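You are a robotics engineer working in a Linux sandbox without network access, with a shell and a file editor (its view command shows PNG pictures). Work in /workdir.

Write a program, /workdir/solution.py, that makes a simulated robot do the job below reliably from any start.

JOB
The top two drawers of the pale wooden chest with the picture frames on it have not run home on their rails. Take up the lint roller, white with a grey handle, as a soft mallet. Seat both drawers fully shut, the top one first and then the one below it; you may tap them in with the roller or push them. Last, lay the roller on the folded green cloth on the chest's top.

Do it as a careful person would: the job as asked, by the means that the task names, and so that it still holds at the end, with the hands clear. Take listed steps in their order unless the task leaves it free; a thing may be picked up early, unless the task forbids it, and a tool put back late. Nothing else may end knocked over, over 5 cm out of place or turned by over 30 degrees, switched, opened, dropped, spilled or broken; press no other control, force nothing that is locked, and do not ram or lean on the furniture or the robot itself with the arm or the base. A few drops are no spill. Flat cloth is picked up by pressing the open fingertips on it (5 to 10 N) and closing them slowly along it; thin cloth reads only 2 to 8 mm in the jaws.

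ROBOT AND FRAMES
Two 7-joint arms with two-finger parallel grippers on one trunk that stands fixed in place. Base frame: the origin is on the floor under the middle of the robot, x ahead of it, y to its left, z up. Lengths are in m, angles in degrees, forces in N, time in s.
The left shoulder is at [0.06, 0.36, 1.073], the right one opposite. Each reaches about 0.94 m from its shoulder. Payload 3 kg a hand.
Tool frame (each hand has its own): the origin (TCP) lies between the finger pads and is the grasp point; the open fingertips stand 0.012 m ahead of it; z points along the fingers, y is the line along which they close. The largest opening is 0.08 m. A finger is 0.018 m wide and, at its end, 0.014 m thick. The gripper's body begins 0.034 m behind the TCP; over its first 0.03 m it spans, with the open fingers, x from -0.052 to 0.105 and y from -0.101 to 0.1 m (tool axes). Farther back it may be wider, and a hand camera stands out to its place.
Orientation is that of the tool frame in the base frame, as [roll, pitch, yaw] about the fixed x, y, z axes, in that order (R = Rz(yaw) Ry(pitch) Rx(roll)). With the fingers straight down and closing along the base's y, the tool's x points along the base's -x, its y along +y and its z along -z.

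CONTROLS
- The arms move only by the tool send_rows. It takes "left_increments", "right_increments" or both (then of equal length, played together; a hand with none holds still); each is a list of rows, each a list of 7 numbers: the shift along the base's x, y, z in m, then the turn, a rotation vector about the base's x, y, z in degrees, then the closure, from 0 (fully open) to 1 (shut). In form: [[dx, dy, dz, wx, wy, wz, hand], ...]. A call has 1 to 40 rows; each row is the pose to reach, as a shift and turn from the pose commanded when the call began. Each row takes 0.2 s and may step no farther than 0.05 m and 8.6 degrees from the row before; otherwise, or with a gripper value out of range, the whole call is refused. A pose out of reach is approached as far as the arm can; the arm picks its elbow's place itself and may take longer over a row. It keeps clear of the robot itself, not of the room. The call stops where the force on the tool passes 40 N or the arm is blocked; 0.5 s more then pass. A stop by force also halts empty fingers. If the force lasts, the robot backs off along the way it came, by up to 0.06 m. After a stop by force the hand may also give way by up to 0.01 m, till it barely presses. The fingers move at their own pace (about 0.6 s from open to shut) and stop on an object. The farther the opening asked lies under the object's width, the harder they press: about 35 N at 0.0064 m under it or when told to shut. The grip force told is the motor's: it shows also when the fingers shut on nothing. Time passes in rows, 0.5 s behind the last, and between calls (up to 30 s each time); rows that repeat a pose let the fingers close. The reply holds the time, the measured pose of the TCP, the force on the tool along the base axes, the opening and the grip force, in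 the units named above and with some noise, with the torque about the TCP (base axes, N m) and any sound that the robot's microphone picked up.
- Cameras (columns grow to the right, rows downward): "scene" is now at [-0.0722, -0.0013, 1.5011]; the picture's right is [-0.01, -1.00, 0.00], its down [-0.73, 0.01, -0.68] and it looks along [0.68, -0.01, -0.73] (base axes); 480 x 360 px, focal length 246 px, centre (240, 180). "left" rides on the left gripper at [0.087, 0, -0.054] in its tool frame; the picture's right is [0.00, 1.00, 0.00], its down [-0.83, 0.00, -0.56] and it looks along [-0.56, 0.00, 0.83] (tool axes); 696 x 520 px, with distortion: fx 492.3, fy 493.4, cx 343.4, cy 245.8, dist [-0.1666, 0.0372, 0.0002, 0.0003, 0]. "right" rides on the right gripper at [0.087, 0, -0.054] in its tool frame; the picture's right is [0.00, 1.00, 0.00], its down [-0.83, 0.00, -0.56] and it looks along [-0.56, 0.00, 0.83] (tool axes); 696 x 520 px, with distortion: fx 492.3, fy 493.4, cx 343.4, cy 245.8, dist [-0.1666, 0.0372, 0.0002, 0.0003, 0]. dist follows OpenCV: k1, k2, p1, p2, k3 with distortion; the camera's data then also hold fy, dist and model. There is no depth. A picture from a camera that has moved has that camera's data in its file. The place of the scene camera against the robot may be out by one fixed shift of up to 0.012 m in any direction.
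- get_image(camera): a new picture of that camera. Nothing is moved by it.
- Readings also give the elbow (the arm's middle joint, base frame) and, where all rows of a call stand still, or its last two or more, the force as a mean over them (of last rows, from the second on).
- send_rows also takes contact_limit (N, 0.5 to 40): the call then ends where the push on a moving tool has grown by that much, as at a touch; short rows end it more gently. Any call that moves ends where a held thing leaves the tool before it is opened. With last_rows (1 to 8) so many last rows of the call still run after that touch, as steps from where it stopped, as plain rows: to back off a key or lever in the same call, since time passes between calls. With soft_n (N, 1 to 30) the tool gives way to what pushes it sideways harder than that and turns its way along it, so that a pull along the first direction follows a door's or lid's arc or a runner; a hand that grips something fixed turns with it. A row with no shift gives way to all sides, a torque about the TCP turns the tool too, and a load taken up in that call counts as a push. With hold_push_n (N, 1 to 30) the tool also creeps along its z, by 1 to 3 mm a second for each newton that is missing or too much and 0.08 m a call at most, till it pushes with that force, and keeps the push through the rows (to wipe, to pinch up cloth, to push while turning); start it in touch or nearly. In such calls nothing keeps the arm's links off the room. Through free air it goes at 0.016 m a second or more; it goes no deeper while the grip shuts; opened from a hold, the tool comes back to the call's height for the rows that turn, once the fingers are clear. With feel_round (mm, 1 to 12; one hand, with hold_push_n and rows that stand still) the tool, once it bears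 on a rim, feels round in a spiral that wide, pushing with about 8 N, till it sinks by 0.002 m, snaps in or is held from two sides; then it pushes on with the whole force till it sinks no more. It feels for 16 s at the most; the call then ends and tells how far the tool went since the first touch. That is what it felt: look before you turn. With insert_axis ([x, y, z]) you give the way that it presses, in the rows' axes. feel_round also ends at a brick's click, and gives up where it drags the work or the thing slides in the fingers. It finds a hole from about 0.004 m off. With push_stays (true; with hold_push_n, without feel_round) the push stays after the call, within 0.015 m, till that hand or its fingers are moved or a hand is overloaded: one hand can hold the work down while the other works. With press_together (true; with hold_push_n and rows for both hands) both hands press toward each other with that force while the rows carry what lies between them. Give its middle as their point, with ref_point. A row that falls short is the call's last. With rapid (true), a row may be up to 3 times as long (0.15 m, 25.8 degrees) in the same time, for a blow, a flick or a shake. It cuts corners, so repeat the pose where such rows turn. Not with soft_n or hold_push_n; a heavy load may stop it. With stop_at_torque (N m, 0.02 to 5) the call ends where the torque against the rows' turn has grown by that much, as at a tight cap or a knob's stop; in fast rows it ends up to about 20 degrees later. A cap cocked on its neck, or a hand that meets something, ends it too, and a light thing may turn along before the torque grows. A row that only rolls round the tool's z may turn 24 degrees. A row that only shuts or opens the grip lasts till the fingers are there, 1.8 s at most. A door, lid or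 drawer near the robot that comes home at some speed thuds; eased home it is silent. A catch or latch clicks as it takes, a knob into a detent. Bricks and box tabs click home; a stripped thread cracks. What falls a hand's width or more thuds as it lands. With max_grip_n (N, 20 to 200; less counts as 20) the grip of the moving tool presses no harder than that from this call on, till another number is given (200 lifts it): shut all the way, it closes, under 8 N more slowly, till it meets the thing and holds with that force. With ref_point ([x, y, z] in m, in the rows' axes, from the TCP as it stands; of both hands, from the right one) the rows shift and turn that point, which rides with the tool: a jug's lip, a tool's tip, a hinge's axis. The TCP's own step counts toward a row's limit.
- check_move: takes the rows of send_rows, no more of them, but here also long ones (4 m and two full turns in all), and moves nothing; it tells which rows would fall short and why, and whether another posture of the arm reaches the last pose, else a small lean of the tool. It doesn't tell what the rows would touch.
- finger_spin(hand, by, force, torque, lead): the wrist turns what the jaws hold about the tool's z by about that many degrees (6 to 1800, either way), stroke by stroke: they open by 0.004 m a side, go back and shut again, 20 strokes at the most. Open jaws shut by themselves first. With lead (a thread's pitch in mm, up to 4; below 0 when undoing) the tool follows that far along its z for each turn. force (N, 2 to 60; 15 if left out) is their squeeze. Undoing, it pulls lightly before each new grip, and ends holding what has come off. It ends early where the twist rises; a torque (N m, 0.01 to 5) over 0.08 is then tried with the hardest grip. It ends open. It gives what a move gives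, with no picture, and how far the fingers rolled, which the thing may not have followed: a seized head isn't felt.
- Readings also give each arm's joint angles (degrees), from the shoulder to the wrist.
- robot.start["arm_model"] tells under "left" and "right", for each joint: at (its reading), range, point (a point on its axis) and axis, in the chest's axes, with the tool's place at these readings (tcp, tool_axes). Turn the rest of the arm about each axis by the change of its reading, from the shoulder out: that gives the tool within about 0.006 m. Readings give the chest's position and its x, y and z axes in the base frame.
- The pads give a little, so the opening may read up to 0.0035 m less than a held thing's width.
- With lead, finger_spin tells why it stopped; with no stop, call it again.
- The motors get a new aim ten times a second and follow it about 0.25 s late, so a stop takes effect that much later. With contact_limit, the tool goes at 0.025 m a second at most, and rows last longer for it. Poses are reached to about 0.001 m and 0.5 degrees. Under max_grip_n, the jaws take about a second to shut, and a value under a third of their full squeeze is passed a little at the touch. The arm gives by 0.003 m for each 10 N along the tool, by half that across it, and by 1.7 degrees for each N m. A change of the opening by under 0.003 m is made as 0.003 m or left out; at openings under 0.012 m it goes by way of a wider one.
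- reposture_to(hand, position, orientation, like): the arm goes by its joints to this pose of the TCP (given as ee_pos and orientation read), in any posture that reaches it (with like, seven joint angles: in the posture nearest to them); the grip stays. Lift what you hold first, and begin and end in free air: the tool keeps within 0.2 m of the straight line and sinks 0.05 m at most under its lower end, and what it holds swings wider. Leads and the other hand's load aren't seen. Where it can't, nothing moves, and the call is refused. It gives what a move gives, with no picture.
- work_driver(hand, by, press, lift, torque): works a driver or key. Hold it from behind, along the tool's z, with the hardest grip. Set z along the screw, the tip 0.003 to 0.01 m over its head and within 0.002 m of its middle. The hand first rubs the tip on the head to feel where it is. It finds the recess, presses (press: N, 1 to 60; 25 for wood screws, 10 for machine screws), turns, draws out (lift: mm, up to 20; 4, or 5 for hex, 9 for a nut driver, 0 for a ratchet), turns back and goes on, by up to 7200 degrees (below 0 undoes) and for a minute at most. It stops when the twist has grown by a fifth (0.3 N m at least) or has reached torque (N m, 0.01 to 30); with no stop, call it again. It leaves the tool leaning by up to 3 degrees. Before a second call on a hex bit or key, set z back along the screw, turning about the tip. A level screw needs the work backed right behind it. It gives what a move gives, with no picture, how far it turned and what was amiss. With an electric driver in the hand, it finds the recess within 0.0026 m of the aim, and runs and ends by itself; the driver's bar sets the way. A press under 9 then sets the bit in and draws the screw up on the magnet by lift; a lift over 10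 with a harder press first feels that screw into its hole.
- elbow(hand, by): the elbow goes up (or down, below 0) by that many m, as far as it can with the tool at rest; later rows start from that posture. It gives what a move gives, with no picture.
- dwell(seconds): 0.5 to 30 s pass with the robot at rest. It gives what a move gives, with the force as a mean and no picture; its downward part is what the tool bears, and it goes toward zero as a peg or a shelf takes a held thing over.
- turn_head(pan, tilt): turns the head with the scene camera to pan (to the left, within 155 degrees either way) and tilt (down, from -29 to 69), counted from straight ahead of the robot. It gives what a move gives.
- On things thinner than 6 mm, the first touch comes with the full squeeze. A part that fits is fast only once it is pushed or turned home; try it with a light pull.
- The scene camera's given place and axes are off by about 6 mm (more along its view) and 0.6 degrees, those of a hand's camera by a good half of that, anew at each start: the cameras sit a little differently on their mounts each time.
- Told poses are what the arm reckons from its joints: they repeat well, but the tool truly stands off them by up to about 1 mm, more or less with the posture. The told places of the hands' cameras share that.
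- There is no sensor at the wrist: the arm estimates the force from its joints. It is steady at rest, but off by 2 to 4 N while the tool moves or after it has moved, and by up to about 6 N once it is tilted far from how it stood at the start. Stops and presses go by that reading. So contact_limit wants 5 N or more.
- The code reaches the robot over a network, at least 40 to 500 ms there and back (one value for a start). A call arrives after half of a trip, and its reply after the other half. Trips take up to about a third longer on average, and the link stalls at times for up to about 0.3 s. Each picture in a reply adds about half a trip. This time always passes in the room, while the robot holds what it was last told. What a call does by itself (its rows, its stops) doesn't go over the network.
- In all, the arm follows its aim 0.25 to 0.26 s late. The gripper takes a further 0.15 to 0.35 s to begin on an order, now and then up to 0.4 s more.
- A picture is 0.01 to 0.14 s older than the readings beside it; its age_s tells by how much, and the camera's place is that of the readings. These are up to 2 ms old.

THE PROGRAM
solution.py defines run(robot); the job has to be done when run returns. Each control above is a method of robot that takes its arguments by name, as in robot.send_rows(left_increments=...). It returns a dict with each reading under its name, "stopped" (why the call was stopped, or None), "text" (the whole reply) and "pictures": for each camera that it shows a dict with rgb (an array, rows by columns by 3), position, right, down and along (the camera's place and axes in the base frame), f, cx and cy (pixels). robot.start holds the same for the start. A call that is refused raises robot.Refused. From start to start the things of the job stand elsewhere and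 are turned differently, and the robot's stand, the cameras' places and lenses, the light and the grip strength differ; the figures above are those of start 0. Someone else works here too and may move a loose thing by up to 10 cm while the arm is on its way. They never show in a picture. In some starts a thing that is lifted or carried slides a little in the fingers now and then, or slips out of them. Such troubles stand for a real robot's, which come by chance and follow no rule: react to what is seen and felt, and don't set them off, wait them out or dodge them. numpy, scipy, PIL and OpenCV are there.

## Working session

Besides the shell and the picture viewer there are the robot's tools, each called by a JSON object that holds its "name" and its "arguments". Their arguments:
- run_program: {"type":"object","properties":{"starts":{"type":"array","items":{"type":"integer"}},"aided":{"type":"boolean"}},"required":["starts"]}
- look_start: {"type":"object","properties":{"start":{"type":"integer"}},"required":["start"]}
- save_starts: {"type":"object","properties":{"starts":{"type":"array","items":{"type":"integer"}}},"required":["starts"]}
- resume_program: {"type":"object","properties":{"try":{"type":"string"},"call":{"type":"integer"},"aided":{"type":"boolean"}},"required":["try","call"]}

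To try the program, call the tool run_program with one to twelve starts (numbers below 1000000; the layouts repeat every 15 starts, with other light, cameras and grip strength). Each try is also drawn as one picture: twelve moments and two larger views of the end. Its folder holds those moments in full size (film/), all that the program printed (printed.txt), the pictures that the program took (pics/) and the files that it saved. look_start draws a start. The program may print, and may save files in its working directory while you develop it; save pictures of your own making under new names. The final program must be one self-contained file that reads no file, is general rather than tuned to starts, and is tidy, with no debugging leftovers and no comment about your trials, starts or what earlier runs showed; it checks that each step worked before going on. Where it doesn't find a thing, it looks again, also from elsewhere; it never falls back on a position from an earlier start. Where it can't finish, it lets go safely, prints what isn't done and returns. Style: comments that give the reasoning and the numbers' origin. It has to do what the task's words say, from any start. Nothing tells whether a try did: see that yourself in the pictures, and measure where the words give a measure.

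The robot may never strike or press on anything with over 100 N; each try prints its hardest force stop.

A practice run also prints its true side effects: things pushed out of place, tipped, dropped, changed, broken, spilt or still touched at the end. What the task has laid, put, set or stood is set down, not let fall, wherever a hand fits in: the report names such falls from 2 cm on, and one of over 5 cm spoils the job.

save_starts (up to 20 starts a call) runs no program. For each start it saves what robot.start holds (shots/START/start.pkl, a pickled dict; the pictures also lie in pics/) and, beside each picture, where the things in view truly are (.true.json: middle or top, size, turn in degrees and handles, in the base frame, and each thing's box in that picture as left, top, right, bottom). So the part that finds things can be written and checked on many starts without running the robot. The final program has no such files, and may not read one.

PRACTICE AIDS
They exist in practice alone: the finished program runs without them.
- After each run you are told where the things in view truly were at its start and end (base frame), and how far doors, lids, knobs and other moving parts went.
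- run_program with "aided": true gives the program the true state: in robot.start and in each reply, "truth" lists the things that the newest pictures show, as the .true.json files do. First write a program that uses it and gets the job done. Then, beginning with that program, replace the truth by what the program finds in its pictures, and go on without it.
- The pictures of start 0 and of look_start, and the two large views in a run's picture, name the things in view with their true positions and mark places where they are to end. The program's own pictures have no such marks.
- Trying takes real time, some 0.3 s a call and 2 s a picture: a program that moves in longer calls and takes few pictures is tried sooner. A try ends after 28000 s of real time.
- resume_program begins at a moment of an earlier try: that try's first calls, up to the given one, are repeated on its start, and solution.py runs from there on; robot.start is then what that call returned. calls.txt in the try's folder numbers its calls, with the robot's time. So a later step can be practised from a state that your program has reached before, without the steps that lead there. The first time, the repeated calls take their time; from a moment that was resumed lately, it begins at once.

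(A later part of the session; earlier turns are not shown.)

```bash
cd /workdir && ls && ls runs && cat src/p2.py
```

```text
build.sh
pics
runs
shots
solution.py
src
start0
tmp
002_start0
003_start0
004_start13
004_start7
005_start16
005_start17
005_start18
005_start19
005_start20
005_start21
005_start23
005_start24
005_start25
005_start26
005_start27
005_start29
007_start0
007_start24
# --------------------------------------------------------------------------- the arms

FINGERS_DOWN = Rotation.from_euler("y", 180, degrees=True)
CAMERA_AT, CAMERA_TILT = np.array([0.087, 0.0, -0.054]), 34.0   # a hand's camera on its tool
OPEN, HALF_OPEN, SHUT = 0.0, 0.35, 1.0  # half open leaves 0.014 m on each side of the waist
# The hand in its own frame: body, camera stalk, wrist and half open fingers.
HAND = np.vstack([block((-0.03, 0.03), (-0.102, 0.102), (-0.125, -0.034), 0.03),
                  block((-0.052, 0.112), (-0.018, 0.018), (-0.08, -0.045), 0.03),
                  block((-0.045, 0.045), (-0.045, 0.045), (-0.29, -0.125), 0.045),
                  block((-0.009, 0.009), (-0.04, 0.04), (-0.034, 0.012), 0.03)])
FULL_STRETCH = 0.705                    # from the shoulder to the wrist, with the elbow a little bent
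WRIST_TURN = 150.0                      # the last joint's range to either side, less 14 to spare


class Setback(Exception):
    """A step has not worked, so the job has to take stock."""


class Arm:
    def __init__(self, robot, side, state):
        self.robot, self.side, self.state, self.closure = robot, side, state, OPEN
        model = robot.start["arm_model"][side]
        self.shoulder = np.array(model["point"][0]) + robot.start["chest position"]
        # The hand's turn, from straight out, in the middle of the last joint's range.
        self.mid_turn = np.mean(model["range"][6]) * (1 if side == "left" else -1)

    @property
    def pose(self):
        return Pose(np.array(self.state[f"{self.side}_ee_pos"]),
                    Rotation.from_euler("xyz", self.state[f"{self.side}_orientation"], degrees=True))

    @property
    def gap(self):
        return self.state[f"{self.side}_finger_gap"]

    def homeward(self, point):
        """The level direction from a point to the shoulder."""
        return unit((self.shoulder - point) * [1.0, 1.0, 0.0])

    def mid_yaw(self, pose):
        return heading(pose.p - self.shoulder) + self.mid_turn

    def yaw_and_lean(self, pose):
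        """The hand's turn about the vertical, counted so that it never passes the joint's stop."""
        R = pose.R * FINGERS_DOWN.inv()
        yaw = np.degrees(2 * np.arctan2(*R.as_quat()[2:]))
        middle = self.mid_yaw(pose)
        return np.array([middle + wrap(yaw - middle), *(turn(-yaw) * R).as_rotvec(degrees=True)])

    def path(self, way, step, spin=7.0, start=None):
        """Poses on straight lines through the way's, at most step and spin apart."""
        poses = []
        for a, b in zip([start or self.pose, *way], way):
            from_a, to_b = self.yaw_and_lean(a), self.yaw_and_lean(b)
            count = int(max(np.linalg.norm(b.p - a.p) / step, np.linalg.norm(to_b - from_a) / spin)) + 1
            for t in np.arange(1, count + 1) / count:
                yaw, *lean = from_a + t * (to_b - from_a)
                poses.append(Pose(a.p + t * (b.p - a.p),
                                  turn(yaw) * Rotation.from_rotvec(lean, degrees=True) * FINGERS_DOWN))
        return poses

    def rows(self, poses):
        now = self.pose
        rows = [[*(pose.p - now.p), *(pose.R * now.R.inv()).as_rotvec(degrees=True), self.closure] for pose in poses]
        return {f"{self.side}_increments": np.array(rows).tolist()}

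    def stretch(self, pose):
        """The distance from the shoulder to the wrist, 0.207 m behind and 0.088 m beside the TCP."""
        axis = pose.R.apply(UP)
        wrist = pose.p - 0.207 * axis - self.shoulder
        return np.hypot(np.linalg.norm(np.cross(wrist, axis)) - 0.088, wrist @ axis)

    def in_range(self, way):
        """A quick test of reach, for sorting out many ways."""
        return all(self.stretch(pose) < FULL_STRETCH
                   and abs(self.yaw_and_lean(pose)[0] - self.mid_yaw(pose)) < WRIST_TURN for pose in way)

    def reaches(self, way):
        if not self.in_range(way):
            return False
        return "would fall short" not in self.robot.check_move(**self.rows(self.path(way, 0.4, 60.0)))["text"]

    def send(self, poses, **options):
        """Plays up to 40 poses in one call, and tells why that was stopped, if it was."""
        try:
            self.state.update(self.robot.send_rows(**self.rows(poses), **options))
        except self.robot.Refused as why:
            raise Setback(f"a move was refused ({why})") from why
        return self.state["stopped"]

    def go(self, way, step=0.03):
        """A move through free air, which has to arrive."""
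        poses = self.path(way, step)
        for part in (poses[i:i + 40] for i in range(0, len(poses), 40)):
            stopped = self.send(part)
            if stopped or np.linalg.norm(self.pose.p - part[-1].p) > 0.015:
                raise Setback(f"the {self.side} hand did not arrive ({stopped or 'out of reach'})")

    def grip(self, closure):
        self.closure = closure
        self.send([self.pose] * 6)      # the fingers need up to 1.2 s, with their delay


def view(eye, target):
    """The hand's pose that puts its camera at the eye and aims it at the target."""
    ray = target - eye
    lean = np.degrees(np.arctan2(np.hypot(*ray[:2]), -ray[2])) - CAMERA_TILT
    R = turn(heading(ray)) * tilt(0.0, lean) * FINGERS_DOWN
    return Pose(eye - R.apply(CAMERA_AT), R)


# The roller may pivot in the fingers at any time, head down, till its handle meets the hand.
# Rather than rely on how it sits, every move below allows for all of that.
MOST_DROOP = 25.0
REACH = HALF_LENGTH - WAIST             # from the grip to the end of the head


class Hold(NamedTuple):
    """How the hand holds the roller's waist."""
    flip: float                         # 0 with the handle under the camera, 180 with the head
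    lean: float                         # the hand's lean toward the handle's tip

    def tool(self, waist, yaw, roll=0.0, pitch=0.0):
        """The hand's pose for the roller at this place and turn, with its head raised by pitch."""
        return Pose(waist, turn(yaw) * tilt(roll, pitch) * tilt(0.0, self.lean) * turn(self.flip) * FINGERS_DOWN)

    def body(self):
        """Points of the hand and of the roller, both as taken and drooping, in the hand's frame."""
        roller = block((-HALF_LENGTH - WAIST, REACH), *[(-HEAD_RADIUS, HEAD_RADIUS)] * 2, 0.052)
        return np.vstack([HAND, *(Hold(self.flip, droop).tool(None, 0.0).R.inv().apply(roller)
                                  for droop in (self.lean, MOST_DROOP))])


# --------------------------------------------------------------------------- the job

CARRY = TOP + 0.12                      # at this height a fully drooping head clears the cloth
CLEAR = TOP + 0.22                      # here the hand's body passes over all frames
# High on the top drawer, so that a drooping head still misses the one below; and beside the knobs.
PUSH_HEIGHTS, PUSH_ASIDE = {"top": 0.992, "second": 0.845}, 0.12
PUSH_LIMITS = (28.0, 30.0, 34.0, 36.0)  # a drawer takes up to 25 N; the reading is good to 4 N
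SEATED = 0.003                          # a shut drawer measures under this


class Job:
    def __init__(self, robot):
        self.robot, self.state = robot, dict(robot.start)
        self.arms = [Arm(robot, side, self.state) for side in ("left", "right")]
        self.casts, self.frames = {}, {}
        self.chest = self.cloth = self.hold = self.taken_at = None
        self.pushes = dict.fromkeys(DRAWERS, 0)
        self.seated = dict.fromkeys(DRAWERS, False)
        self.laid = False

    def look(self, camera):
        self.state.update(self.robot.get_image(camera=camera))
        return Picture(self.state["pictures"][camera], self.casts.get(camera, 0.0))

    def at(self, aside, out, height):
        """A point of the chest's frame, with x counted toward the working arm."""
        return self.chest.at([aside * np.sign(self.chest.local(self.arm.shoulder)[0]), out, height])

    # ----------------------------------------------------------------------- looking

    def find_chest(self):
        """Finds the chest from afar, takes both hands' cameras to it and fits it from there."""
        pictures = [Picture(data) for data in self.robot.start["pictures"].values()]
        for pan in (None, 0, 40, -40, 80, -80):
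            if pan is not None:
                self.robot.turn_head(pan=pan, tilt=40)
                pictures.append(self.look("scene"))
            cloth = find_cloth(pictures, block((0.1, 1.3), (-1.1, 1.1), 0.0, 0.025))
            if cloth is None:
                continue
            # The chest matches with 130 or more at either stage, half of that being chance.
            match, self.chest = max(fit_chest(pictures, guess) for guess in chest_guesses(pictures, cloth))
            if match < 100:
                continue
            self.arm, self.watcher = sorted(self.arms, key=lambda arm: np.linalg.norm(arm.shoulder - cloth.pose().p))
            self.post_watcher()
            self.aim_at(self.at(0.17, -0.2, TOP))
            close = [self.look(self.watcher.side), self.look(self.arm.side)]
            match, self.chest = fit_chest(close, self.chest)
            if match > 110:
                self.front = sighted(close[0], self.chest)
                return
            pictures += close
        raise Setback("the chest with the green cloth was not found")

    def post_watcher(self):
        """Puts the idle hand's camera before and above the fronts, out of the other arm's way."""
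        places = product(np.arange(-0.3, 0.61, 0.05), (0.52, 0.58), (1.38, 1.33))
        for place in sorted(places, key=lambda p: abs(p[0] + 0.05) + p[1] - p[2]):
            pose = view(self.at(*place), self.at(-0.05, 0.0, 0.97))
            roomy = np.linalg.norm((pose.p - self.watcher.shoulder)[:2]) > 0.28     # else it folds up
            if roomy and self.watcher.reaches([pose]):
                return self.watcher.go([pose])
        raise Setback("no place was found from which to watch the drawers")

    def aim_at(self, target, swing=0.0):
        """Aims the working hand's camera at a point of the top, from where it sees half of that."""
        self.arm.closure = OPEN
        for back in (0.28, 0.34, 0.22, 0.40, 0.16):
            pose = view(target + back * turn(swing).apply(self.arm.homeward(target)) + 0.39 * UP, target)
            if self.arm.reaches([pose]):
                return self.arm.go([pose])

    def survey(self):
        """Finds the cloth, the frames and the roller, from other places too if need be."""
        self.withdraw()
        for aside, out, swing in ((0.17, -0.2, 0), (0.17, -0.1, 35), (0.17, -0.3, -35), (0.0, -0.15, 0), (-0.15, -0.2, 0)):
            self.aim_at(self.at(aside, out, TOP), swing)
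            pictures = {camera: self.look(camera) for camera in (self.arm.side, self.watcher.side, "scene")}
            for camera, picture in pictures.items():
                picture.measure_cast(self.chest)
                self.casts[camera] = picture.cast
            own = pictures[self.arm.side]
            self.cloth = find_cloth([own], on_top(self.chest, 0.02)) or self.cloth
            roller = self.cloth and find_roller(own, self.chest, self.cloth)
            if roller:
                self.frames |= find_frames(pictures.values(), self.chest)
                return roller
        raise Setback("the roller and the cloth were not both found on the chest")

    def stands_out(self, name):
        return drawer_out(self.look(self.watcher.side), self.front, name)

    # ----------------------------------------------------------------------- planning

    def crowding(self, body, way):
        """A cost for passing the frames or the wall nearer than 0.03 m; 6 at a touch."""
        points = np.vstack([pose.at(body) for pose in self.arm.path(way, 0.04, 20.0, start=way[0])])
        gaps = [self.chest.local(points)[:, 1].min() + DEPTH]
        for name, spot in self.frames.items():
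            width, height, depth, _ = FRAMES[name]
            x, y, z = (spot.local(points) - TOP * UP).T
            before = z * np.tan(np.radians(FRAME_LEAN)) - y
            beyond = np.array([np.abs(x) - width / 2, np.maximum(before, y - depth), z - height])
            gaps.append((np.linalg.norm(beyond.clip(min=0.0), axis=0) + beyond.max(axis=0).clip(max=0.0)).min())
        return 200.0 * max(0.03 - min(gaps), 0.0)

    def turning_place(self, R):
        """Over the chest's near front corner, where the roller can be swung round freely."""
        return Pose(self.at(0.23, 0.10, CARRY), R)

    def way_up(self, pose):
        """From among the things on the top to above them, drawing in to stay within reach."""
        return [pose.moved(-0.06 * pose.R.apply(UP)),
                pose.moved((CLEAR - pose.p[2]) * UP + 0.1 * self.arm.homeward(pose.p))]

    def pushing(self, hold, out, height):
        """The upright hand's pose with the roller's end this far before a shut drawer's face."""
        return hold.tool(self.at(PUSH_ASIDE, FACE + REACH + out, height), self.chest.yaw - 90.0, pitch=-hold.lean)

    def layings(self, hold):
        """Ways to lay the roller on the cloth, as (cost, poses), best first.

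        The cloth may be at the end of the arm's reach; leaning the hand brings the wrist nearer.
        """
        ways, body = [], hold.body()
        for yaw, roll, pitch in product(range(0, 360, 15), (0, -10, 10, -20, 20), (0, 7, 14)):
            # The head bears the weight, so it goes nearer to the cloth's middle than the handle.
            waist = Spot(self.cloth.x, self.cloth.y, yaw).at([WAIST - 0.025, 0.0, CLOTH_TOP + HEAD_RADIUS])
            down = hold.tool(waist, yaw, roll, pitch)
            sag = REACH * np.sin(np.radians(MOST_DROOP - hold.lean - pitch))
            way = [self.turning_place(down.R), down.moved(max(sag + 0.012, 0.04) * UP), down]
            if self.arm.in_range(way):
                off_diagonal = abs(wrap(4 * (yaw - self.cloth.yaw - 45.0))) / 360.0
                strain = 20.0 * max(self.arm.stretch(down) - 0.64, 0.0)
                room = max(self.crowding(body, way), self.crowding(HAND, [down, *self.way_up(down)]))
                ways.append(((roll / 10) ** 2 + pitch / 7 + off_diagonal + strain + room, way))
        return sorted(ways, key=lambda option: option[0])

    def plan_grasp(self, roller):
        """The hold and roll that keep best clear of the frames and suit the pushes and the laying."""
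        options = []
        for flip, lean in product((0, 180), (0, 10, -10)):
            hold = Hold(flip, lean)
            layings = self.layings(hold)
            if not layings or not self.arm.in_range([self.pushing(hold, 0.0, z) for z in PUSH_HEIGHTS.values()]):
                continue
            for roll in (0, -8, 8, -16, 16):    # any more, and a fingertip would meet the top
                grasp = hold.tool(roller.at([WAIST, 0.0, 0.0]), roller.yaw, roll)
                room = max(self.crowding(HAND, [grasp, grasp.moved(0.09 * UP), self.way_up(grasp)[1]]),
                           self.crowding(HAND, [grasp.moved(0.09 * UP), self.turning_place(grasp.R)]))
                cost = flip / 120 + abs(lean) / 7 + abs(roll) / 12 + layings[0][0] / 2 + room
                options.append((cost, hold, roll, grasp))
        for _, hold, roll, grasp in sorted(options, key=lambda option: option[0]):
            way = [self.way_up(grasp)[1], grasp.moved(0.09 * UP), grasp]
            if self.arm.reaches([*way, way[1], self.turning_place(grasp.R)]):
                return hold, roll, way
        raise Setback("the roller is out of reach")

    # ----------------------------------------------------------------------- handling

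    @property
    def holding(self):
        return self.arm.closure == SHUT and self.arm.gap > 0.012    # half of the waist's width

    def carry(self, way, step=0.03):
        self.arm.go(way, step)
        if not self.holding:
            raise Setback("the roller has slipped out of the fingers")

    def withdraw(self):
        """Takes the hand, unturned, away from the drawers or up from the top."""
        if self.arm.closure == SHUT and not self.holding:
            self.arm.grip(HALF_OPEN)
        pose = self.arm.pose
        if pose.p[2] < TOP:
            pose = Pose(self.at(PUSH_ASIDE, FACE + REACH + 0.1, pose.p[2]), pose.R)
            self.arm.go([pose, Pose(self.at(PUSH_ASIDE, FACE + REACH + 0.1, CARRY), pose.R)])
        elif self.holding:
            self.carry([pose.moved(max(CARRY - 0.02 - pose.p[2], 0.0) * UP), self.turning_place(pose.R)])
        elif pose.p[2] < CLEAR:
            self.arm.go(self.way_up(pose), 0.02)

    def check_roller(self, roller, least_share):
        """The roller's pose as the hand sees it now; someone may have moved it meanwhile."""
        seen, share = fit_roller(self.look(self.arm.side), roller)
        along, aside, _ = np.abs(roller.inverse().at(seen.at([WAIST, 0.0, 0.0])) - [WAIST, 0.0, 0.0])
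        if share < least_share or along > 0.03 or aside > 0.012 or abs(wrap(seen.yaw - roller.yaw)) > 10.0:
            raise Setback("the roller is not where it was seen")
        return seen

    def take(self, roller):
        self.hold, roll, (over, near, _) = self.plan_grasp(roller)
        self.arm.closure = HALF_OPEN
        self.arm.go([over, near])
        roller = self.check_roller(roller, 0.25)
        grasp = self.hold.tool(roller.at([WAIST, 0.0, 0.0]), roller.yaw, roll)
        self.arm.send(self.arm.path([grasp.moved(0.05 * UP), grasp], 0.004), contact_limit=8.0)
        if np.linalg.norm(self.arm.pose.p - grasp.p) > 0.008:       # the pads reach 0.012 m down
            raise Setback("the hand met something on its way down to the roller")
        self.check_roller(roller, 0.12)     # this close, only a piece of the outline shows
        self.arm.grip(SHUT)
        if not 0.017 < self.arm.gap < 0.0275:   # the waist reads 0.023, the rest of the handle 0.029
            self.arm.grip(HALF_OPEN)
            raise Setback("the fingers did not close on the roller's waist")
        self.taken_at, self.laid = self.arm.pose, False
        self.carry([grasp.moved(0.09 * UP)], 0.01)

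    def shut(self, name):
        """Pushes a drawer till the force stops the hand and the picture shows it home."""
        def at(out):
            return self.pushing(self.hold, home + out, PUSH_HEIGHTS[name])

        home, out = 0.0, self.stands_out(name)
        while not self.seated[name] and self.pushes[name] < len(PUSH_LIMITS):
            if self.arm.pose.p[2] > TOP:        # still over the top: turn, then clear the drawers
                self.carry([self.turning_place(self.arm.pose.R), self.turning_place(at(0.0).R),
                            self.pushing(self.hold, out + 0.03, CARRY)])
            self.carry([at(out + 0.03)])
            # One call from free air, so that the limit counts from no force. The stop comes
            # 0.25 s late, so the last 0.015 m, where the drawer may be home, go at 6 mm a second.
            slow = self.arm.path([at(-0.015)], 0.0013, start=at(0.015))
            quick = self.arm.path([at(0.015)], (out + 0.015) / 14.5)
            stopped = self.arm.send(quick + slow, contact_limit=PUSH_LIMITS[self.pushes[name]])
            self.pushes[name] += 1
            end = self.chest.local(self.arm.pose.p)[1] - FACE - REACH
            self.carry([self.pushing(self.hold, max(end, 0.0) + 0.08, PUSH_HEIGHTS[name])])
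            out = self.stands_out(name)
            self.seated[name] = bool(stopped) and out < SEATED
            home = end - out                    # where the hand will be once this drawer is home
        return self.seated[name]

    def set_down(self, pose):
        """Lowers the roller till it lies level at this pose of the hand, and lets go."""
        self.arm.send(self.arm.path([pose.moved(0.02 * UP)], 0.004) +
                      self.arm.path([pose.moved(-0.014 * UP)], 0.002, start=pose.moved(0.02 * UP)), contact_limit=6.0)
        for limit in (16.0, 24.0):      # a drooping head touches early; about 8 N pivots it back
            if self.holding and self.arm.pose.p[2] > pose.p[2] + 0.005:
                self.arm.send(self.arm.path([pose], 0.0025), contact_limit=limit)
        if self.holding and self.arm.pose.p[2] > pose.p[2] + 0.012:
            raise Setback("something is in the way of setting the roller down")
        self.arm.grip(HALF_OPEN)

    def cloth_has_moved(self):
        """Looks past the held roller; only a clearly better match elsewhere counts."""
        pictures = [self.look(arm.side) for arm in self.arms]
        cloth, score = scan(pictures, CLOTH_MARKS, on_top(self.chest, 0.015), self.cloth.yaw + np.array([0, -25, 25]))
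        before = tint_match(pictures, CLOTH_MARKS, self.cloth.pose().p[None], self.cloth.yaw)[0]
        moved = score > before + 0.25 and np.hypot(cloth.x - self.cloth.x, cloth.y - self.cloth.y) > 0.02
        if moved:
            self.cloth = cloth
        return moved

    def lay(self):
        self.withdraw()
        self.carry([self.turning_place(self.arm.pose.R)])
        way = next((way for _, way in self.layings(self.hold) if self.arm.reaches(way)), None)
        if way is None:
            raise Setback("the cloth is out of reach")
        self.carry(way[:2])
        if self.cloth_has_moved():
            raise Setback("the cloth is not where it was seen")
        self.set_down(way[2])
        self.laid = True

    # ----------------------------------------------------------------------- the whole

    def undone(self, roller):
        """What the pictures do not show as done."""
        for name in DRAWERS:
            self.seated[name] &= self.stands_out(name) < SEATED
        on_cloth = self.laid and roller and all(over_cloth(self.cloth, point, 0.012) for point in (roller.p, roller.at(HEAD)))
        return ([f"shutting the {name} drawer" for name in DRAWERS if not self.seated[name]]
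                + ["laying the roller on the cloth"] * (not on_cloth))

    def work(self):
        """Goes on from whatever state the things are found in. Gives what is left undone."""
        self.find_chest()
        for _ in range(8):
            try:
                if self.holding:
                    self.withdraw()
                else:
                    roller = self.survey()
                    if not self.undone(roller):
                        return []
                    self.take(roller)
                all(self.shut(name) for name in DRAWERS)
                self.lay()
            except Setback as why:
                print(f"Setback: {why}.")
        return ["?"]


def run(robot):
    print("Not done:", Job(robot).work())
```

```bash
cd /workdir && cat src/p0.py src/dev.py build.sh
```

```text
"""Shut the chest's top two drawers with the lint roller, then lay it on the green cloth.

The arm nearer to the cloth takes the roller by the waist of its handle and pushes each
drawer home with the end of the roller's head. The other arm only holds its camera where
it sees the drawer fronts. Everything is found anew in the pictures by fitting models of
the things; only their sizes and colours are known beforehand.

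Units are m, degrees and N. The chest's frame has its origin on the floor under the middle
of the top's front edge, x along that edge, y out of the front and z up. The roller's frame
has its origin in the roller's middle and x toward its head.
"""
from functools import cache, cached_property
from itertools import product
from typing import NamedTuple

import cv2
import numpy as np
from scipy.ndimage import gaussian_filter, map_coordinates
from scipy.optimize import minimize
from scipy.spatial.transform import Rotation
from scipy.special import softmax

UP = np.array([0.0, 0.0, 1.0])

# Sizes of the things, measured in hand camera pictures projected onto their faces.
TOP, BOARD = 1.02, 0.0165               # height of the chest's top, thickness of its boards
HALF_WIDTH, DEPTH = 0.30, 0.49          # of the top; the wall stands right behind it
FACE = 0.017                            # a shut drawer's face stands this far before the top
DRAWERS = {"top": (0.900, 1.012), "second": (0.707, 0.893)}   # a front's lower and upper edge
LOWER_GAPS = (0.506, 0.307)             # heights of the gaps between the other drawers
CLOTH_SIDE, CLOTH_TOP = 0.155, TOP + 0.021
FRAME_LEAN = 15.0                       # the picture frames lean back by this much
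# Each frame's width, height along its front, depth with its prop, and width of its border.
FRAMES = {"blue": (0.135, 0.178, 0.089, 0.019), "pink": (0.135, 0.178, 0.089, 0.019),
          "beige": (0.19, 0.243, 0.098, 0.028)}
HALF_LENGTH, HEAD_RADIUS = 0.1085, 0.0255   # the roller
HEAD = np.array([0.059, 0.0, 0.0])      # the middle of its head
WAIST = -0.023                          # the handle's thinnest place: a grip there stays put
HANDLE_HEIGHT = 0.022                   # the handle is oval, and wider than high
# The roller's half width along its x: the handle from its tip on, then the head.
PROFILE = [(-HALF_LENGTH, 0.002), (-0.105, 0.008), (-0.1, 0.0115), (-0.09, 0.014),
           (-0.075, 0.015), (-0.06, 0.0147), (-0.04, 0.012), (WAIST, 0.0112), (-0.01, 0.0125),
           (0.0, 0.0143), (0.009, 0.015),
           *((x, HEAD_RADIUS) for x in np.linspace(0.009, HALF_LENGTH, 8))]


# --------------------------------------------------------------------------- geometry

def turn(yaw):
    return Rotation.from_euler("z", yaw, degrees=True)


def tilt(roll, pitch):
    """A roll about x, then x raised by pitch."""
    return Rotation.from_euler("xy", [roll, -pitch], degrees=True)


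def heading(v):
    return np.degrees(np.arctan2(v[1], v[0]))


def wrap(angle):
    return (angle + 180.0) % 360.0 - 180.0


def unit(v):
    return v / np.linalg.norm(v)


def block(x, y, z, step):
    """Points that fill a box, at most step apart; each axis is a range or a single value."""
    axes = [np.linspace(np.min(a), np.max(a), int(np.ceil(np.ptp(a) / step)) + 1) for a in (x, y, z)]
    return np.stack(np.meshgrid(*axes), axis=-1).reshape(-1, 3)


class Pose(NamedTuple):
    p: np.ndarray
    R: Rotation

    @property
    def yaw(self):
        return heading(self.R.apply([1.0, 0.0, 0.0]))

    def at(self, points):
        return self.R.apply(points) + self.p

    def moved(self, shift):
        return Pose(self.p + shift, self.R)

    def inverse(self):
        return Pose(-self.R.inv().apply(self.p), self.R.inv())


class Spot(NamedTuple):
    """Where a level thing stands: its frame's origin on the floor and its turn."""
    x: float
    y: float
    yaw: float

    def pose(self, height=0.0):
        return Pose(np.array([self.x, self.y, height]), turn(self.yaw))

    def at(self, points):
        return self.pose().at(points)

    def local(self, points):
        return self.pose().inverse().at(points)

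    def shifted(self, x, y, yaw):
        return Spot(*self.at([x, y, 0.0])[:2], self.yaw + yaw)


def climb(score, start, steps):
    """The local best of score near start, and its value; steps are the first strides."""
    start, steps = np.array(start, float), np.array(steps, float)
    simplex = np.vstack([np.zeros(len(start)), np.eye(len(start))])
    best = minimize(lambda k: -score(start + k * steps), simplex[0], method="Nelder-Mead",
                    options={"initial_simplex": simplex, "xatol": 0.03, "fatol": np.inf})
    return start + best.x * steps, -best.fun




# ---- development logging (not part of the final program)
import pickle, builtins, time, traceback
def _log(*a): builtins.print(*a, file=open('log.txt', 'a'))
_pics = []
def _fmt(v):
    if isinstance(v, Pose): return f'P({np.round(v.p,3).tolist()},{v.yaw:.0f})'
    if isinstance(v, Spot): return f'S({v.x:.3f},{v.y:.3f},{v.yaw:.1f})'
    if isinstance(v, Hold): return str(tuple(v))
    if isinstance(v, (float, np.floating)): return f'{v:.4f}'
    if isinstance(v, dict): return '{' + ', '.join(f'{k}:{_fmt(x)}' for k, x in v.items()) + '}'
    if isinstance(v, (list, tuple)): return '[' + ', '.join(map(_fmt, v[:4])) + ']'
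    return str(v)[:100]
def _trace(owner, name, show=True):
    f = owner[name] if isinstance(owner, dict) else getattr(owner, name)
    def g(*a, **k):
        if not show: _log('>', name, *[x for x in a if isinstance(x, str)])
        t = time.process_time(); r = f(*a, **k)
        if show: _log('  ', name, *[x for x in a if isinstance(x, str)], '->', _fmt(r), f'{time.process_time()-t:.1f}s')
        return r
    if isinstance(owner, dict): owner[name] = g
    else: setattr(owner, name, g)
for _n in ('find_cloth', 'fit_chest', 'find_frames', 'fit_roller', 'drawer_out'): _trace(globals(), _n)
for _n in ('survey', 'take', 'shut', 'lay', 'set_down', 'withdraw'): _trace(Job, _n, False)
for _n in ('plan_grasp', 'cloth_has_moved'): _trace(Job, _n)
_send, _look, _run, _layings = Arm.send, Job.look, run, Job.layings
def _s(self, poses, **o):
    r = _send(self, poses, **o); st = self.state; s = self.side
    _log(f"     {s[0]} t{st['time']} n{len(poses)} {o.get('contact_limit','')} p {st[s+'_ee_pos']} e {np.round((self.pose.p-poses[-1].p)*1000).astype(int).tolist()} F {st[s+'_force']} gap {self.gap} q7 {st[s+'_joint angles'][6]}", (r or '')[:80])
    return r
def _l(self, cam):
    p = _look(self, cam); _pics.append((cam, p.data, {k: v for k, v in self.state.items() if k not in ('pictures', 'arm_model')})); _log('     pic', len(_pics) - 1, cam); return p
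def _ly(self, hold):
    r = _layings(self, hold); _log('   layings', tuple(hold), len(r), r and f'{r[0][0]:.2f}'); return r
Arm.send, Job.look, Job.layings = _s, _l, _ly
def print(*a): builtins.print(*a); _log('!!', *a)
def run(robot):
    try: _run(robot)
    finally: pickle.dump(_pics, open('pics.pkl', 'wb'))
#!/bin/sh
cd /workdir
if [ "$1" = dev ]; then cat src/p0.py src/p1.py src/p2.py src/dev.py > solution.py; else cat src/p0.py src/p1.py src/p2.py > solution.py; fi
python3 -c "import solution" && wc -l solution.py; rm -rf __pycache__
```

```bash
cd /workdir && cat src/p1.py
```

```text
# --------------------------------------------------------------------------- pictures

# A colour is told by its chroma, the logarithms of red and of blue over green, which shade
# leaves alone. These are medians over pictures in different light; each scatters by about 0.06.
TINTS = {"wood": (0.155, -0.32), "grey": (0.01, -0.02), "blue": (-0.23, 0.03),
         "pink": (0.28, -0.19), "green": (-0.45, -0.55)}


class Picture:
    """A camera's picture, with maps of it that can be read at points in the room."""

    def __init__(self, data, cast=0.0):
        self.data, self.cast = data, cast
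        self.eye = np.array(data["position"], float)
        self.axes = np.array([data["right"], data["down"], data["along"]], float)
        log = np.log(cv2.GaussianBlur(np.float32(data["rgb"]), (0, 0), 0.8) + 10.0)   # 10 damps noise
        self.light = log.mean(axis=2)
        self.chroma = log[..., ::2] - log[..., 1:2]

    def project(self, points):
        """Columns and rows of the points; NaN for those behind the camera."""
        d = self.data
        x, y, z = np.moveaxis((points - self.eye) @ self.axes.T, -1, 0)
        z = np.where(z > 0.005, z, np.nan)
        x, y = x / z, y / z
        r2 = np.minimum(x * x + y * y, 3.0)     # far outside, the lens model would fold back
        k1, k2, _, _, k3 = d.get("dist", np.zeros(5))   # the tangential part is under 0.5 px
        bend = 1.0 + r2 * (k1 + r2 * (k2 + r2 * k3))
        return d["f"] * bend * x + d["cx"], d.get("fy", d["f"]) * bend * y + d["cy"]

    def read(self, image, points, unseen=0.0):
        """Values of a map of this picture at the points."""
        col, row = self.project(points)
        return map_coordinates(image, np.nan_to_num([row, col], nan=-1.0), order=1, cval=unseen)

    def measure_cast(self, chest):
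        """Takes the colour cast from the chest's top, if enough of that is in view."""
        top = on_top(chest, 0.01) + TOP * UP
        chroma = np.array([self.read(self.chroma[..., i], top, np.nan) for i in (0, 1)]).T
        chroma = chroma[np.isfinite(chroma[:, 0])]
        if len(chroma) > len(top) / 4:
            # What lies on the wood is colder than it, so take the warmer half. Only about half
            # of the wood's shift is a cast; the rest is saturation, which leaves grey alone.
            warmer = chroma[np.argsort(chroma[:, 0] - chroma[:, 1])[len(chroma) // 2:]]
            self.cast = (np.median(warmer, axis=0) - TINTS["wood"]) / 2

    @cached_property
    def tints(self):
        """For each tint, a map of how surely (0 to 1) it is the one nearest to a pixel."""
        centres = np.float32(np.array(list(TINTS.values())) + self.cast)
        distances = ((self.chroma - centres[:, None, None]) ** 2).sum(axis=-1)
        return dict(zip(TINTS, softmax(-distances / 0.015, axis=0)))

    @cached_property
    def lines(self):
        return line_maps(self.light, 0.03)


def line_maps(light, faint):
    """Maps of three kinds of lines, as complex numbers: a normal's angle and a strength up to 1.

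    "step" points to the brighter side. "edge" (a step either way) and "gap" (a thin dark
    line) hold twice the angle, so that both of their sides agree. Grain and clutter point
    everywhere and average out. A slope of `faint` a pixel is where noise ends.
    """
    def slope(image):
        return np.nan_to_num(np.gradient(image, axis=1) + 1j * np.gradient(image, axis=0))

    def capped(field):
        return field / np.sqrt(np.abs(field) ** 2 + faint ** 2)

    first = slope(light)
    maps = {"step": capped(first), "edge": capped(first) ** 2, "gap": capped(slope(first))}
    return {kind: np.complex64(gaussian_filter(field, 0.8)) for kind, field in maps.items()}


def agreement(kind, field, direction):
    """How well a line map fits lines in this direction (a step is brighter a quarter turn on)."""
    normal = 1j * np.exp(1j * np.angle(direction))
    return (field * np.complex64(normal if kind == "step" else normal ** 2).conj()).real


# --------------------------------------------------------------------------- the chest

def outline(**kinds):
    """A model: for each kind of line, points 0.025 m apart on its lines and their directions."""
    model = {}
    for kind, lines in kinds.items():
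        points, directions = [], []
        for a, b in np.array(lines, float):
            count = round(np.linalg.norm(b - a) / 0.025)
            points += [a + (b - a) * (i + 0.5) / count for i in range(count)]
            directions += [unit(b - a)] * count
        model[kind] = np.array(points), np.array(directions)
    return model


def across(y, z):
    return (-HALF_WIDTH, y, z), (HALF_WIDTH, y, z)


def sides(start, end):
    return [((x, *start), (x, *end)) for x in (-HALF_WIDTH, HALF_WIDTH)]


# The light top ends at the dark inside of the drawer. The upper edge of a drawer's front is
# dark as well, and ends at its light face.
CARCASS = outline(
    step=[across(0.0, TOP)[::-1], across(0.0, TOP - BOARD)[::-1]],
    gap=[across(FACE, z) for z in LOWER_GAPS],
    edge=[across(-DEPTH, TOP), *sides((0.0, TOP), (-DEPTH, TOP)), *sides((FACE, 0.1), (FACE, 0.6))])
FRONTS = [outline(step=[across(FACE, high)], edge=sides((FACE, low), (FACE, high)))
          for low, high in DRAWERS.values()]
TRAVEL = np.arange(-0.006, 0.1, 0.001)  # how far out a drawer is looked for


def line_match(pictures, spot, model, out=0.0):
    """The summed strength of the pictures' lines that lie along the model's."""
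    total = 0.0
    for kind, (points, directions) in model.items():
        points = points + [0.0, out, 0.0]
        ends = spot.at(points), spot.at(points + 0.002 * directions)
        for picture in pictures:
            cols, rows = picture.project(np.array(ends))
            # Rows grow downward, which mirrors the picture against the plan: hence the minus.
            direction = -np.nan_to_num(cols[1] - cols[0] + 1j * (rows[1] - rows[0]))
            total += agreement(kind, picture.read(picture.lines[kind], ends[0]), direction).sum()
    return total


def chest_guesses(pictures, cloth):
    """The best few places for a chest that has the cloth on its top, out of all turns.

    Each level line of the model is compared with the pictures as projected onto its own
    height, so moving the chest only shifts these maps against each other.
    """
    cell, half = 0.008, 80              # 80 cells reach from the origin to any corner
    span = cell * np.arange(-2 * half, 2 * half)
    xs, ys = np.meshgrid(cloth.x + span, cloth.y + span)
    origins = np.stack([xs, ys, 0 * xs], axis=-1)[half:-half, half:-half]
    # A cell is about a 70th of the distance; finer detail than that would only alias.
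    soft = [cv2.GaussianBlur(p.light, (0, 0), p.data["f"] / 250) for p in pictures]

    @cache
    def maps(z):
        plane = np.stack([xs, ys, 0 * xs + z], axis=-1)
        views = [line_maps(p.read(light, plane, np.nan), 0.06) for p, light in zip(pictures, soft)]
        return {kind: sum(view[kind] for view in views) for kind in views[0]}

    def match(model, yaw):
        total = 0.0
        for kind, parts in model.items():
            for point, (dx, dy, dz) in zip(*(turn(yaw).apply(part) for part in parts)):
                if abs(dz) < 0.5:
                    col, row = half + np.rint(point[:2] / cell).astype(int)
                    window = maps(round(point[2], 3))[kind][row:row + 2 * half, col:col + 2 * half]
                    total = total + agreement(kind, window, dx + 1j * dy)
        return total

    peaks = []
    for yaw in np.arange(0.0, 360.0, 2.0):
        shifts = np.rint(np.outer(TRAVEL[::8], turn(yaw).apply([0, -1, 0])[1::-1]) / cell).astype(int)
        fronts = sum(match(front, yaw) for front in FRONTS)
        total = match(CARCASS, yaw) + np.max([np.roll(fronts, s, axis=(0, 1)) for s in shifts], axis=0)
        x, y, _ = np.moveaxis((cloth.pose().p - origins) @ turn(yaw).as_matrix(), -1, 0)
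        holds_cloth = (np.abs(x) < HALF_WIDTH - 0.04) & (np.abs(y + DEPTH / 2) < DEPTH / 2 - 0.04)
        # Seen edge-on, all lines of the front would fit a single upright in the room.
        faces_robot = -origins @ turn(yaw).apply([0, 1, 0]) > 0.15
        total[~(holds_cloth & faces_robot)] = -np.inf
        best = np.unravel_index(total.argmax(), total.shape)
        peaks.append((total[best], Spot(*origins[best][:2], yaw)))
    return [spot for _, spot in sorted(peaks, reverse=True)[:4]]


def fit_chest(pictures, guess):
    """How well the chest's lines match near the guess, and its place there."""
    def score(spot, outs):
        return line_match(pictures, spot, CARCASS) + sum(
            line_match(pictures, spot, front, out) for front, out in zip(FRONTS, outs))

    # The lines are thin and have parallel neighbours, so a climb alone would stick: first try
    # all shifts across the front, then all travels of the drawers, then all shifts along it.
    spot = max((guess.shifted(0.0, y, yaw) for y in np.arange(-0.03, 0.03, 0.002) for yaw in (-1, 0, 1)),
               key=lambda spot: line_match(pictures, spot, CARCASS))
    outs = [max(TRAVEL, key=lambda out: line_match(pictures, spot, front, out)) for front in FRONTS]
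    spot = max((spot.shifted(x, 0.0, 0.0) for x in np.arange(-0.09, 0.09, 0.002)),
               key=lambda spot: score(spot, outs))
    best, match = climb(lambda k: score(Spot(*k[:3]), k[3:]), [*spot, *outs], [0.003, 0.003, 0.5, 0.003, 0.003])
    return match, Spot(*best[:3])


def brightening(picture, chest, y, z):
    """How much brighter the picture gets outward over a line across the chest's front.

    Plain brightness places an edge without bias, and the median ignores an arm in the way.
    """
    line = block((-0.28, 0.28), y, z, 0.01)
    inner, outer = (np.exp(picture.read(picture.light, chest.at(line + [0.0, by, 0.0]))) for by in (-0.002, 0.002))
    return np.median(outer - inner)


def sighted(picture, chest):
    """The chest, shifted onto the top's lower front edge as this one camera sees it.

    Drawers that are measured against that are free of the error in the camera's mounting.
    """
    return min((chest.shifted(0.0, y, yaw) for y in np.arange(-0.02, 0.02, 0.0005) for yaw in np.arange(-1, 1.01, 0.1)),
               key=lambda spot: brightening(picture, spot, 0.0, TOP - BOARD))


def drawer_out(picture, chest, name):
    """How far the drawer stands out, by the upper edge of its face; good to about 2 mm."""
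    return max(TRAVEL, key=lambda out: brightening(picture, chest, FACE + out, DRAWERS[name][1]))


# --------------------------------------------------------------------------- the loose things

def rims(width, height, offsets):
    """Points on the outlines of a level rectangle that is grown by each of the offsets."""
    square = block((-1, 1), (-1, 1), 0, 0.34)
    square = square[np.abs(square).max(axis=1) == 1]
    return np.vstack([square * [width / 2 + by, height / 2 + by, 0.0] for by in offsets])


def frame_marks(name):
    width, height, _, border = FRAMES[name]
    upright = Pose(TOP * UP, tilt(90.0 - FRAME_LEAN, 0.0))
    inside, edge, outside = (
        upright.at(rims(width, height, border * np.array(offsets)) + [0.0, height / 2, 0.0])
        for offsets in ((-1.2, -1.8), (-0.2, -0.7), (0.3, 1.0)))
    if name == "beige":                 # its border is like the wood, but its picture is white
        return [("grey", 1.0, inside), ("grey", -1.0, edge), ("wood", -0.5, inside), ("blue", -0.5, inside)]
    return [(name, 1.0, edge), (name, -1.0, outside)]


def roller_marks(height):
    head, handle = (0.02, 0.1), (-0.095, -0.015)
    beside = [block(xs, side * y, height, 0.02) for xs, y in ((head, 0.042), (handle, 0.027))
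              for side in (-1, 1)]
    return [("grey", 0.5, block(head, (-0.016, 0.016), height, 0.02)),
            ("grey", 0.5, block(handle, 0.0, height, 0.02)),
            ("grey", -1.0, np.vstack([*beside, [(-0.125, 0.0, height), (0.135, 0.0, height)]]))]


# Marks say which tint is wanted (weight > 0) or unwanted at which points of a thing's frame.
# A perfect match in one picture scores 1; what is hidden or out of view scores 0.
# The cloth's sides are green too, so from any side its green is centred on its mid height.
CLOTH_INSIDE, CLOTH_OUTSIDE = (rims(CLOTH_SIDE, CLOTH_SIDE, offsets) + (TOP + CLOTH_TOP) / 2 * UP
                               for offsets in ((-0.004, -0.015, -0.04), (0.008, 0.02, 0.04)))
CLOTH_MARKS = [("green", 1.0, CLOTH_INSIDE), ("wood", -0.5, CLOTH_INSIDE), ("green", -1.0, CLOTH_OUTSIDE)]


def tint_match(pictures, marks, origins, yaw):
    """The marks' score at each of the origins, summed over the pictures."""
    return sum(weight * p.read(p.tints[tint], origins[:, None] + turn(yaw).apply(points)).mean(axis=1)
               for tint, weight, points in marks for p in pictures)


def scan(pictures, marks, origins, yaws):
    """The spot where the marks fit best, and its score."""
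    scores = np.array([tint_match(pictures, marks, origins, yaw) for yaw in yaws])
    i, j = np.unravel_index(scores.argmax(), scores.shape)
    best, score = climb(lambda k: tint_match(pictures, marks, np.array([[*k[:2], 0.0]]), k[2])[0],
                        [*origins[j, :2], yaws[i]], [0.008, 0.008, 6.0])
    return Spot(*best), score


def on_top(chest, step):
    return chest.at(block((-HALF_WIDTH, HALF_WIDTH), (-DEPTH, 0.0), 0.0, step))


def find_cloth(pictures, origins):
    cloth, score = scan(pictures, CLOTH_MARKS, origins, range(0, 90, 30))
    return cloth if score > 0.5 else None


def find_frames(pictures, chest):
    """The frames in view, each by the middle of its lower front edge. They face into the room."""
    yaws = chest.yaw + np.arange(90, 271, 20)
    found = {name: scan(pictures, frame_marks(name), on_top(chest, 0.015), yaws) for name in FRAMES}
    return {name: spot for name, (spot, score) in found.items() if score > 0.15}


def silhouette(picture, roller):
    """The mask of the pixels that the roller covers at this pose."""
    xs, widths = np.array(PROFILE).T[:, :, None]
    heights = np.where(widths < HEAD_RADIUS, np.minimum(widths, HANDLE_HEIGHT / 2), widths)
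    around = np.linspace(0.0, 2 * np.pi, 24, endpoint=False)
    points = np.stack(np.broadcast_arrays(xs, widths * np.cos(around), heights * np.sin(around)), axis=-1)
    rings = np.stack(picture.project(points @ roller.R.as_matrix().T + roller.p), axis=-1)
    mask = np.zeros(picture.light.shape, np.uint8)
    for pair in np.concatenate([rings[:-1], rings[1:]], axis=1):
        if np.abs(pair).max() < 4000:   # else it lies beside or behind the camera
            cv2.fillConvexPoly(mask, cv2.convexHull(np.int32(pair * 16)), 1, shift=4)
    return mask


def fit_roller(picture, guess):
    """The lying roller's pose near the guess, and the share of its outline that shows there.

    The map is the grey less its own blur. So only the contrast at the outline counts, and
    grey things behind the roller cannot draw it toward them.
    """
    def sharp(image):                   # the blur spans about 4 mm on the roller
        return image - cv2.GaussianBlur(image, (0, 0), 0.004 * picture.data["f"] / distance)

    def score(k):
        mask = silhouette(picture, Spot(*k).pose(guess.p[2]))
        return cv2.mean(contrast, mask)[0] * cv2.countNonZero(mask)

    distance = np.linalg.norm(guess.p - picture.eye)
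    contrast = sharp(picture.tints["grey"])
    best = [*guess.p[:2], guess.yaw]
    for _ in range(2):                  # the second climb mends a simplex that collapsed early
        best, match = climb(score, best, [0.004, 0.004, 2.0])
    roller = Spot(*best).pose(guess.p[2])
    mask = np.float32(silhouette(picture, roller))
    return roller, match / max((mask * sharp(mask)).sum(), 1.0)


def over_cloth(cloth, point, margin=0.0):
    return np.abs(cloth.local(point)[:2]).max() < CLOTH_SIDE / 2 - margin


def find_roller(picture, chest, cloth):
    """The pose of the roller on the chest's top, or on the cloth if its head lies over that."""
    guess, score = scan([picture], roller_marks(TOP + HEAD_RADIUS), on_top(chest, 0.01), range(0, 360, 10))
    roller = guess.pose(TOP + HEAD_RADIUS)
    if over_cloth(cloth, roller.at(HEAD)):      # then it is higher, and nearer along the same ray
        ray = picture.eye - roller.p
        roller = roller.moved(ray / ray[2] * (CLOTH_TOP - TOP))
    roller, share = fit_roller(picture, roller)
    # The roller scores near 1 and shows over half of its outline; other grey things show less.
    return roller if score > 0.6 and share > 0.35 else None
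```

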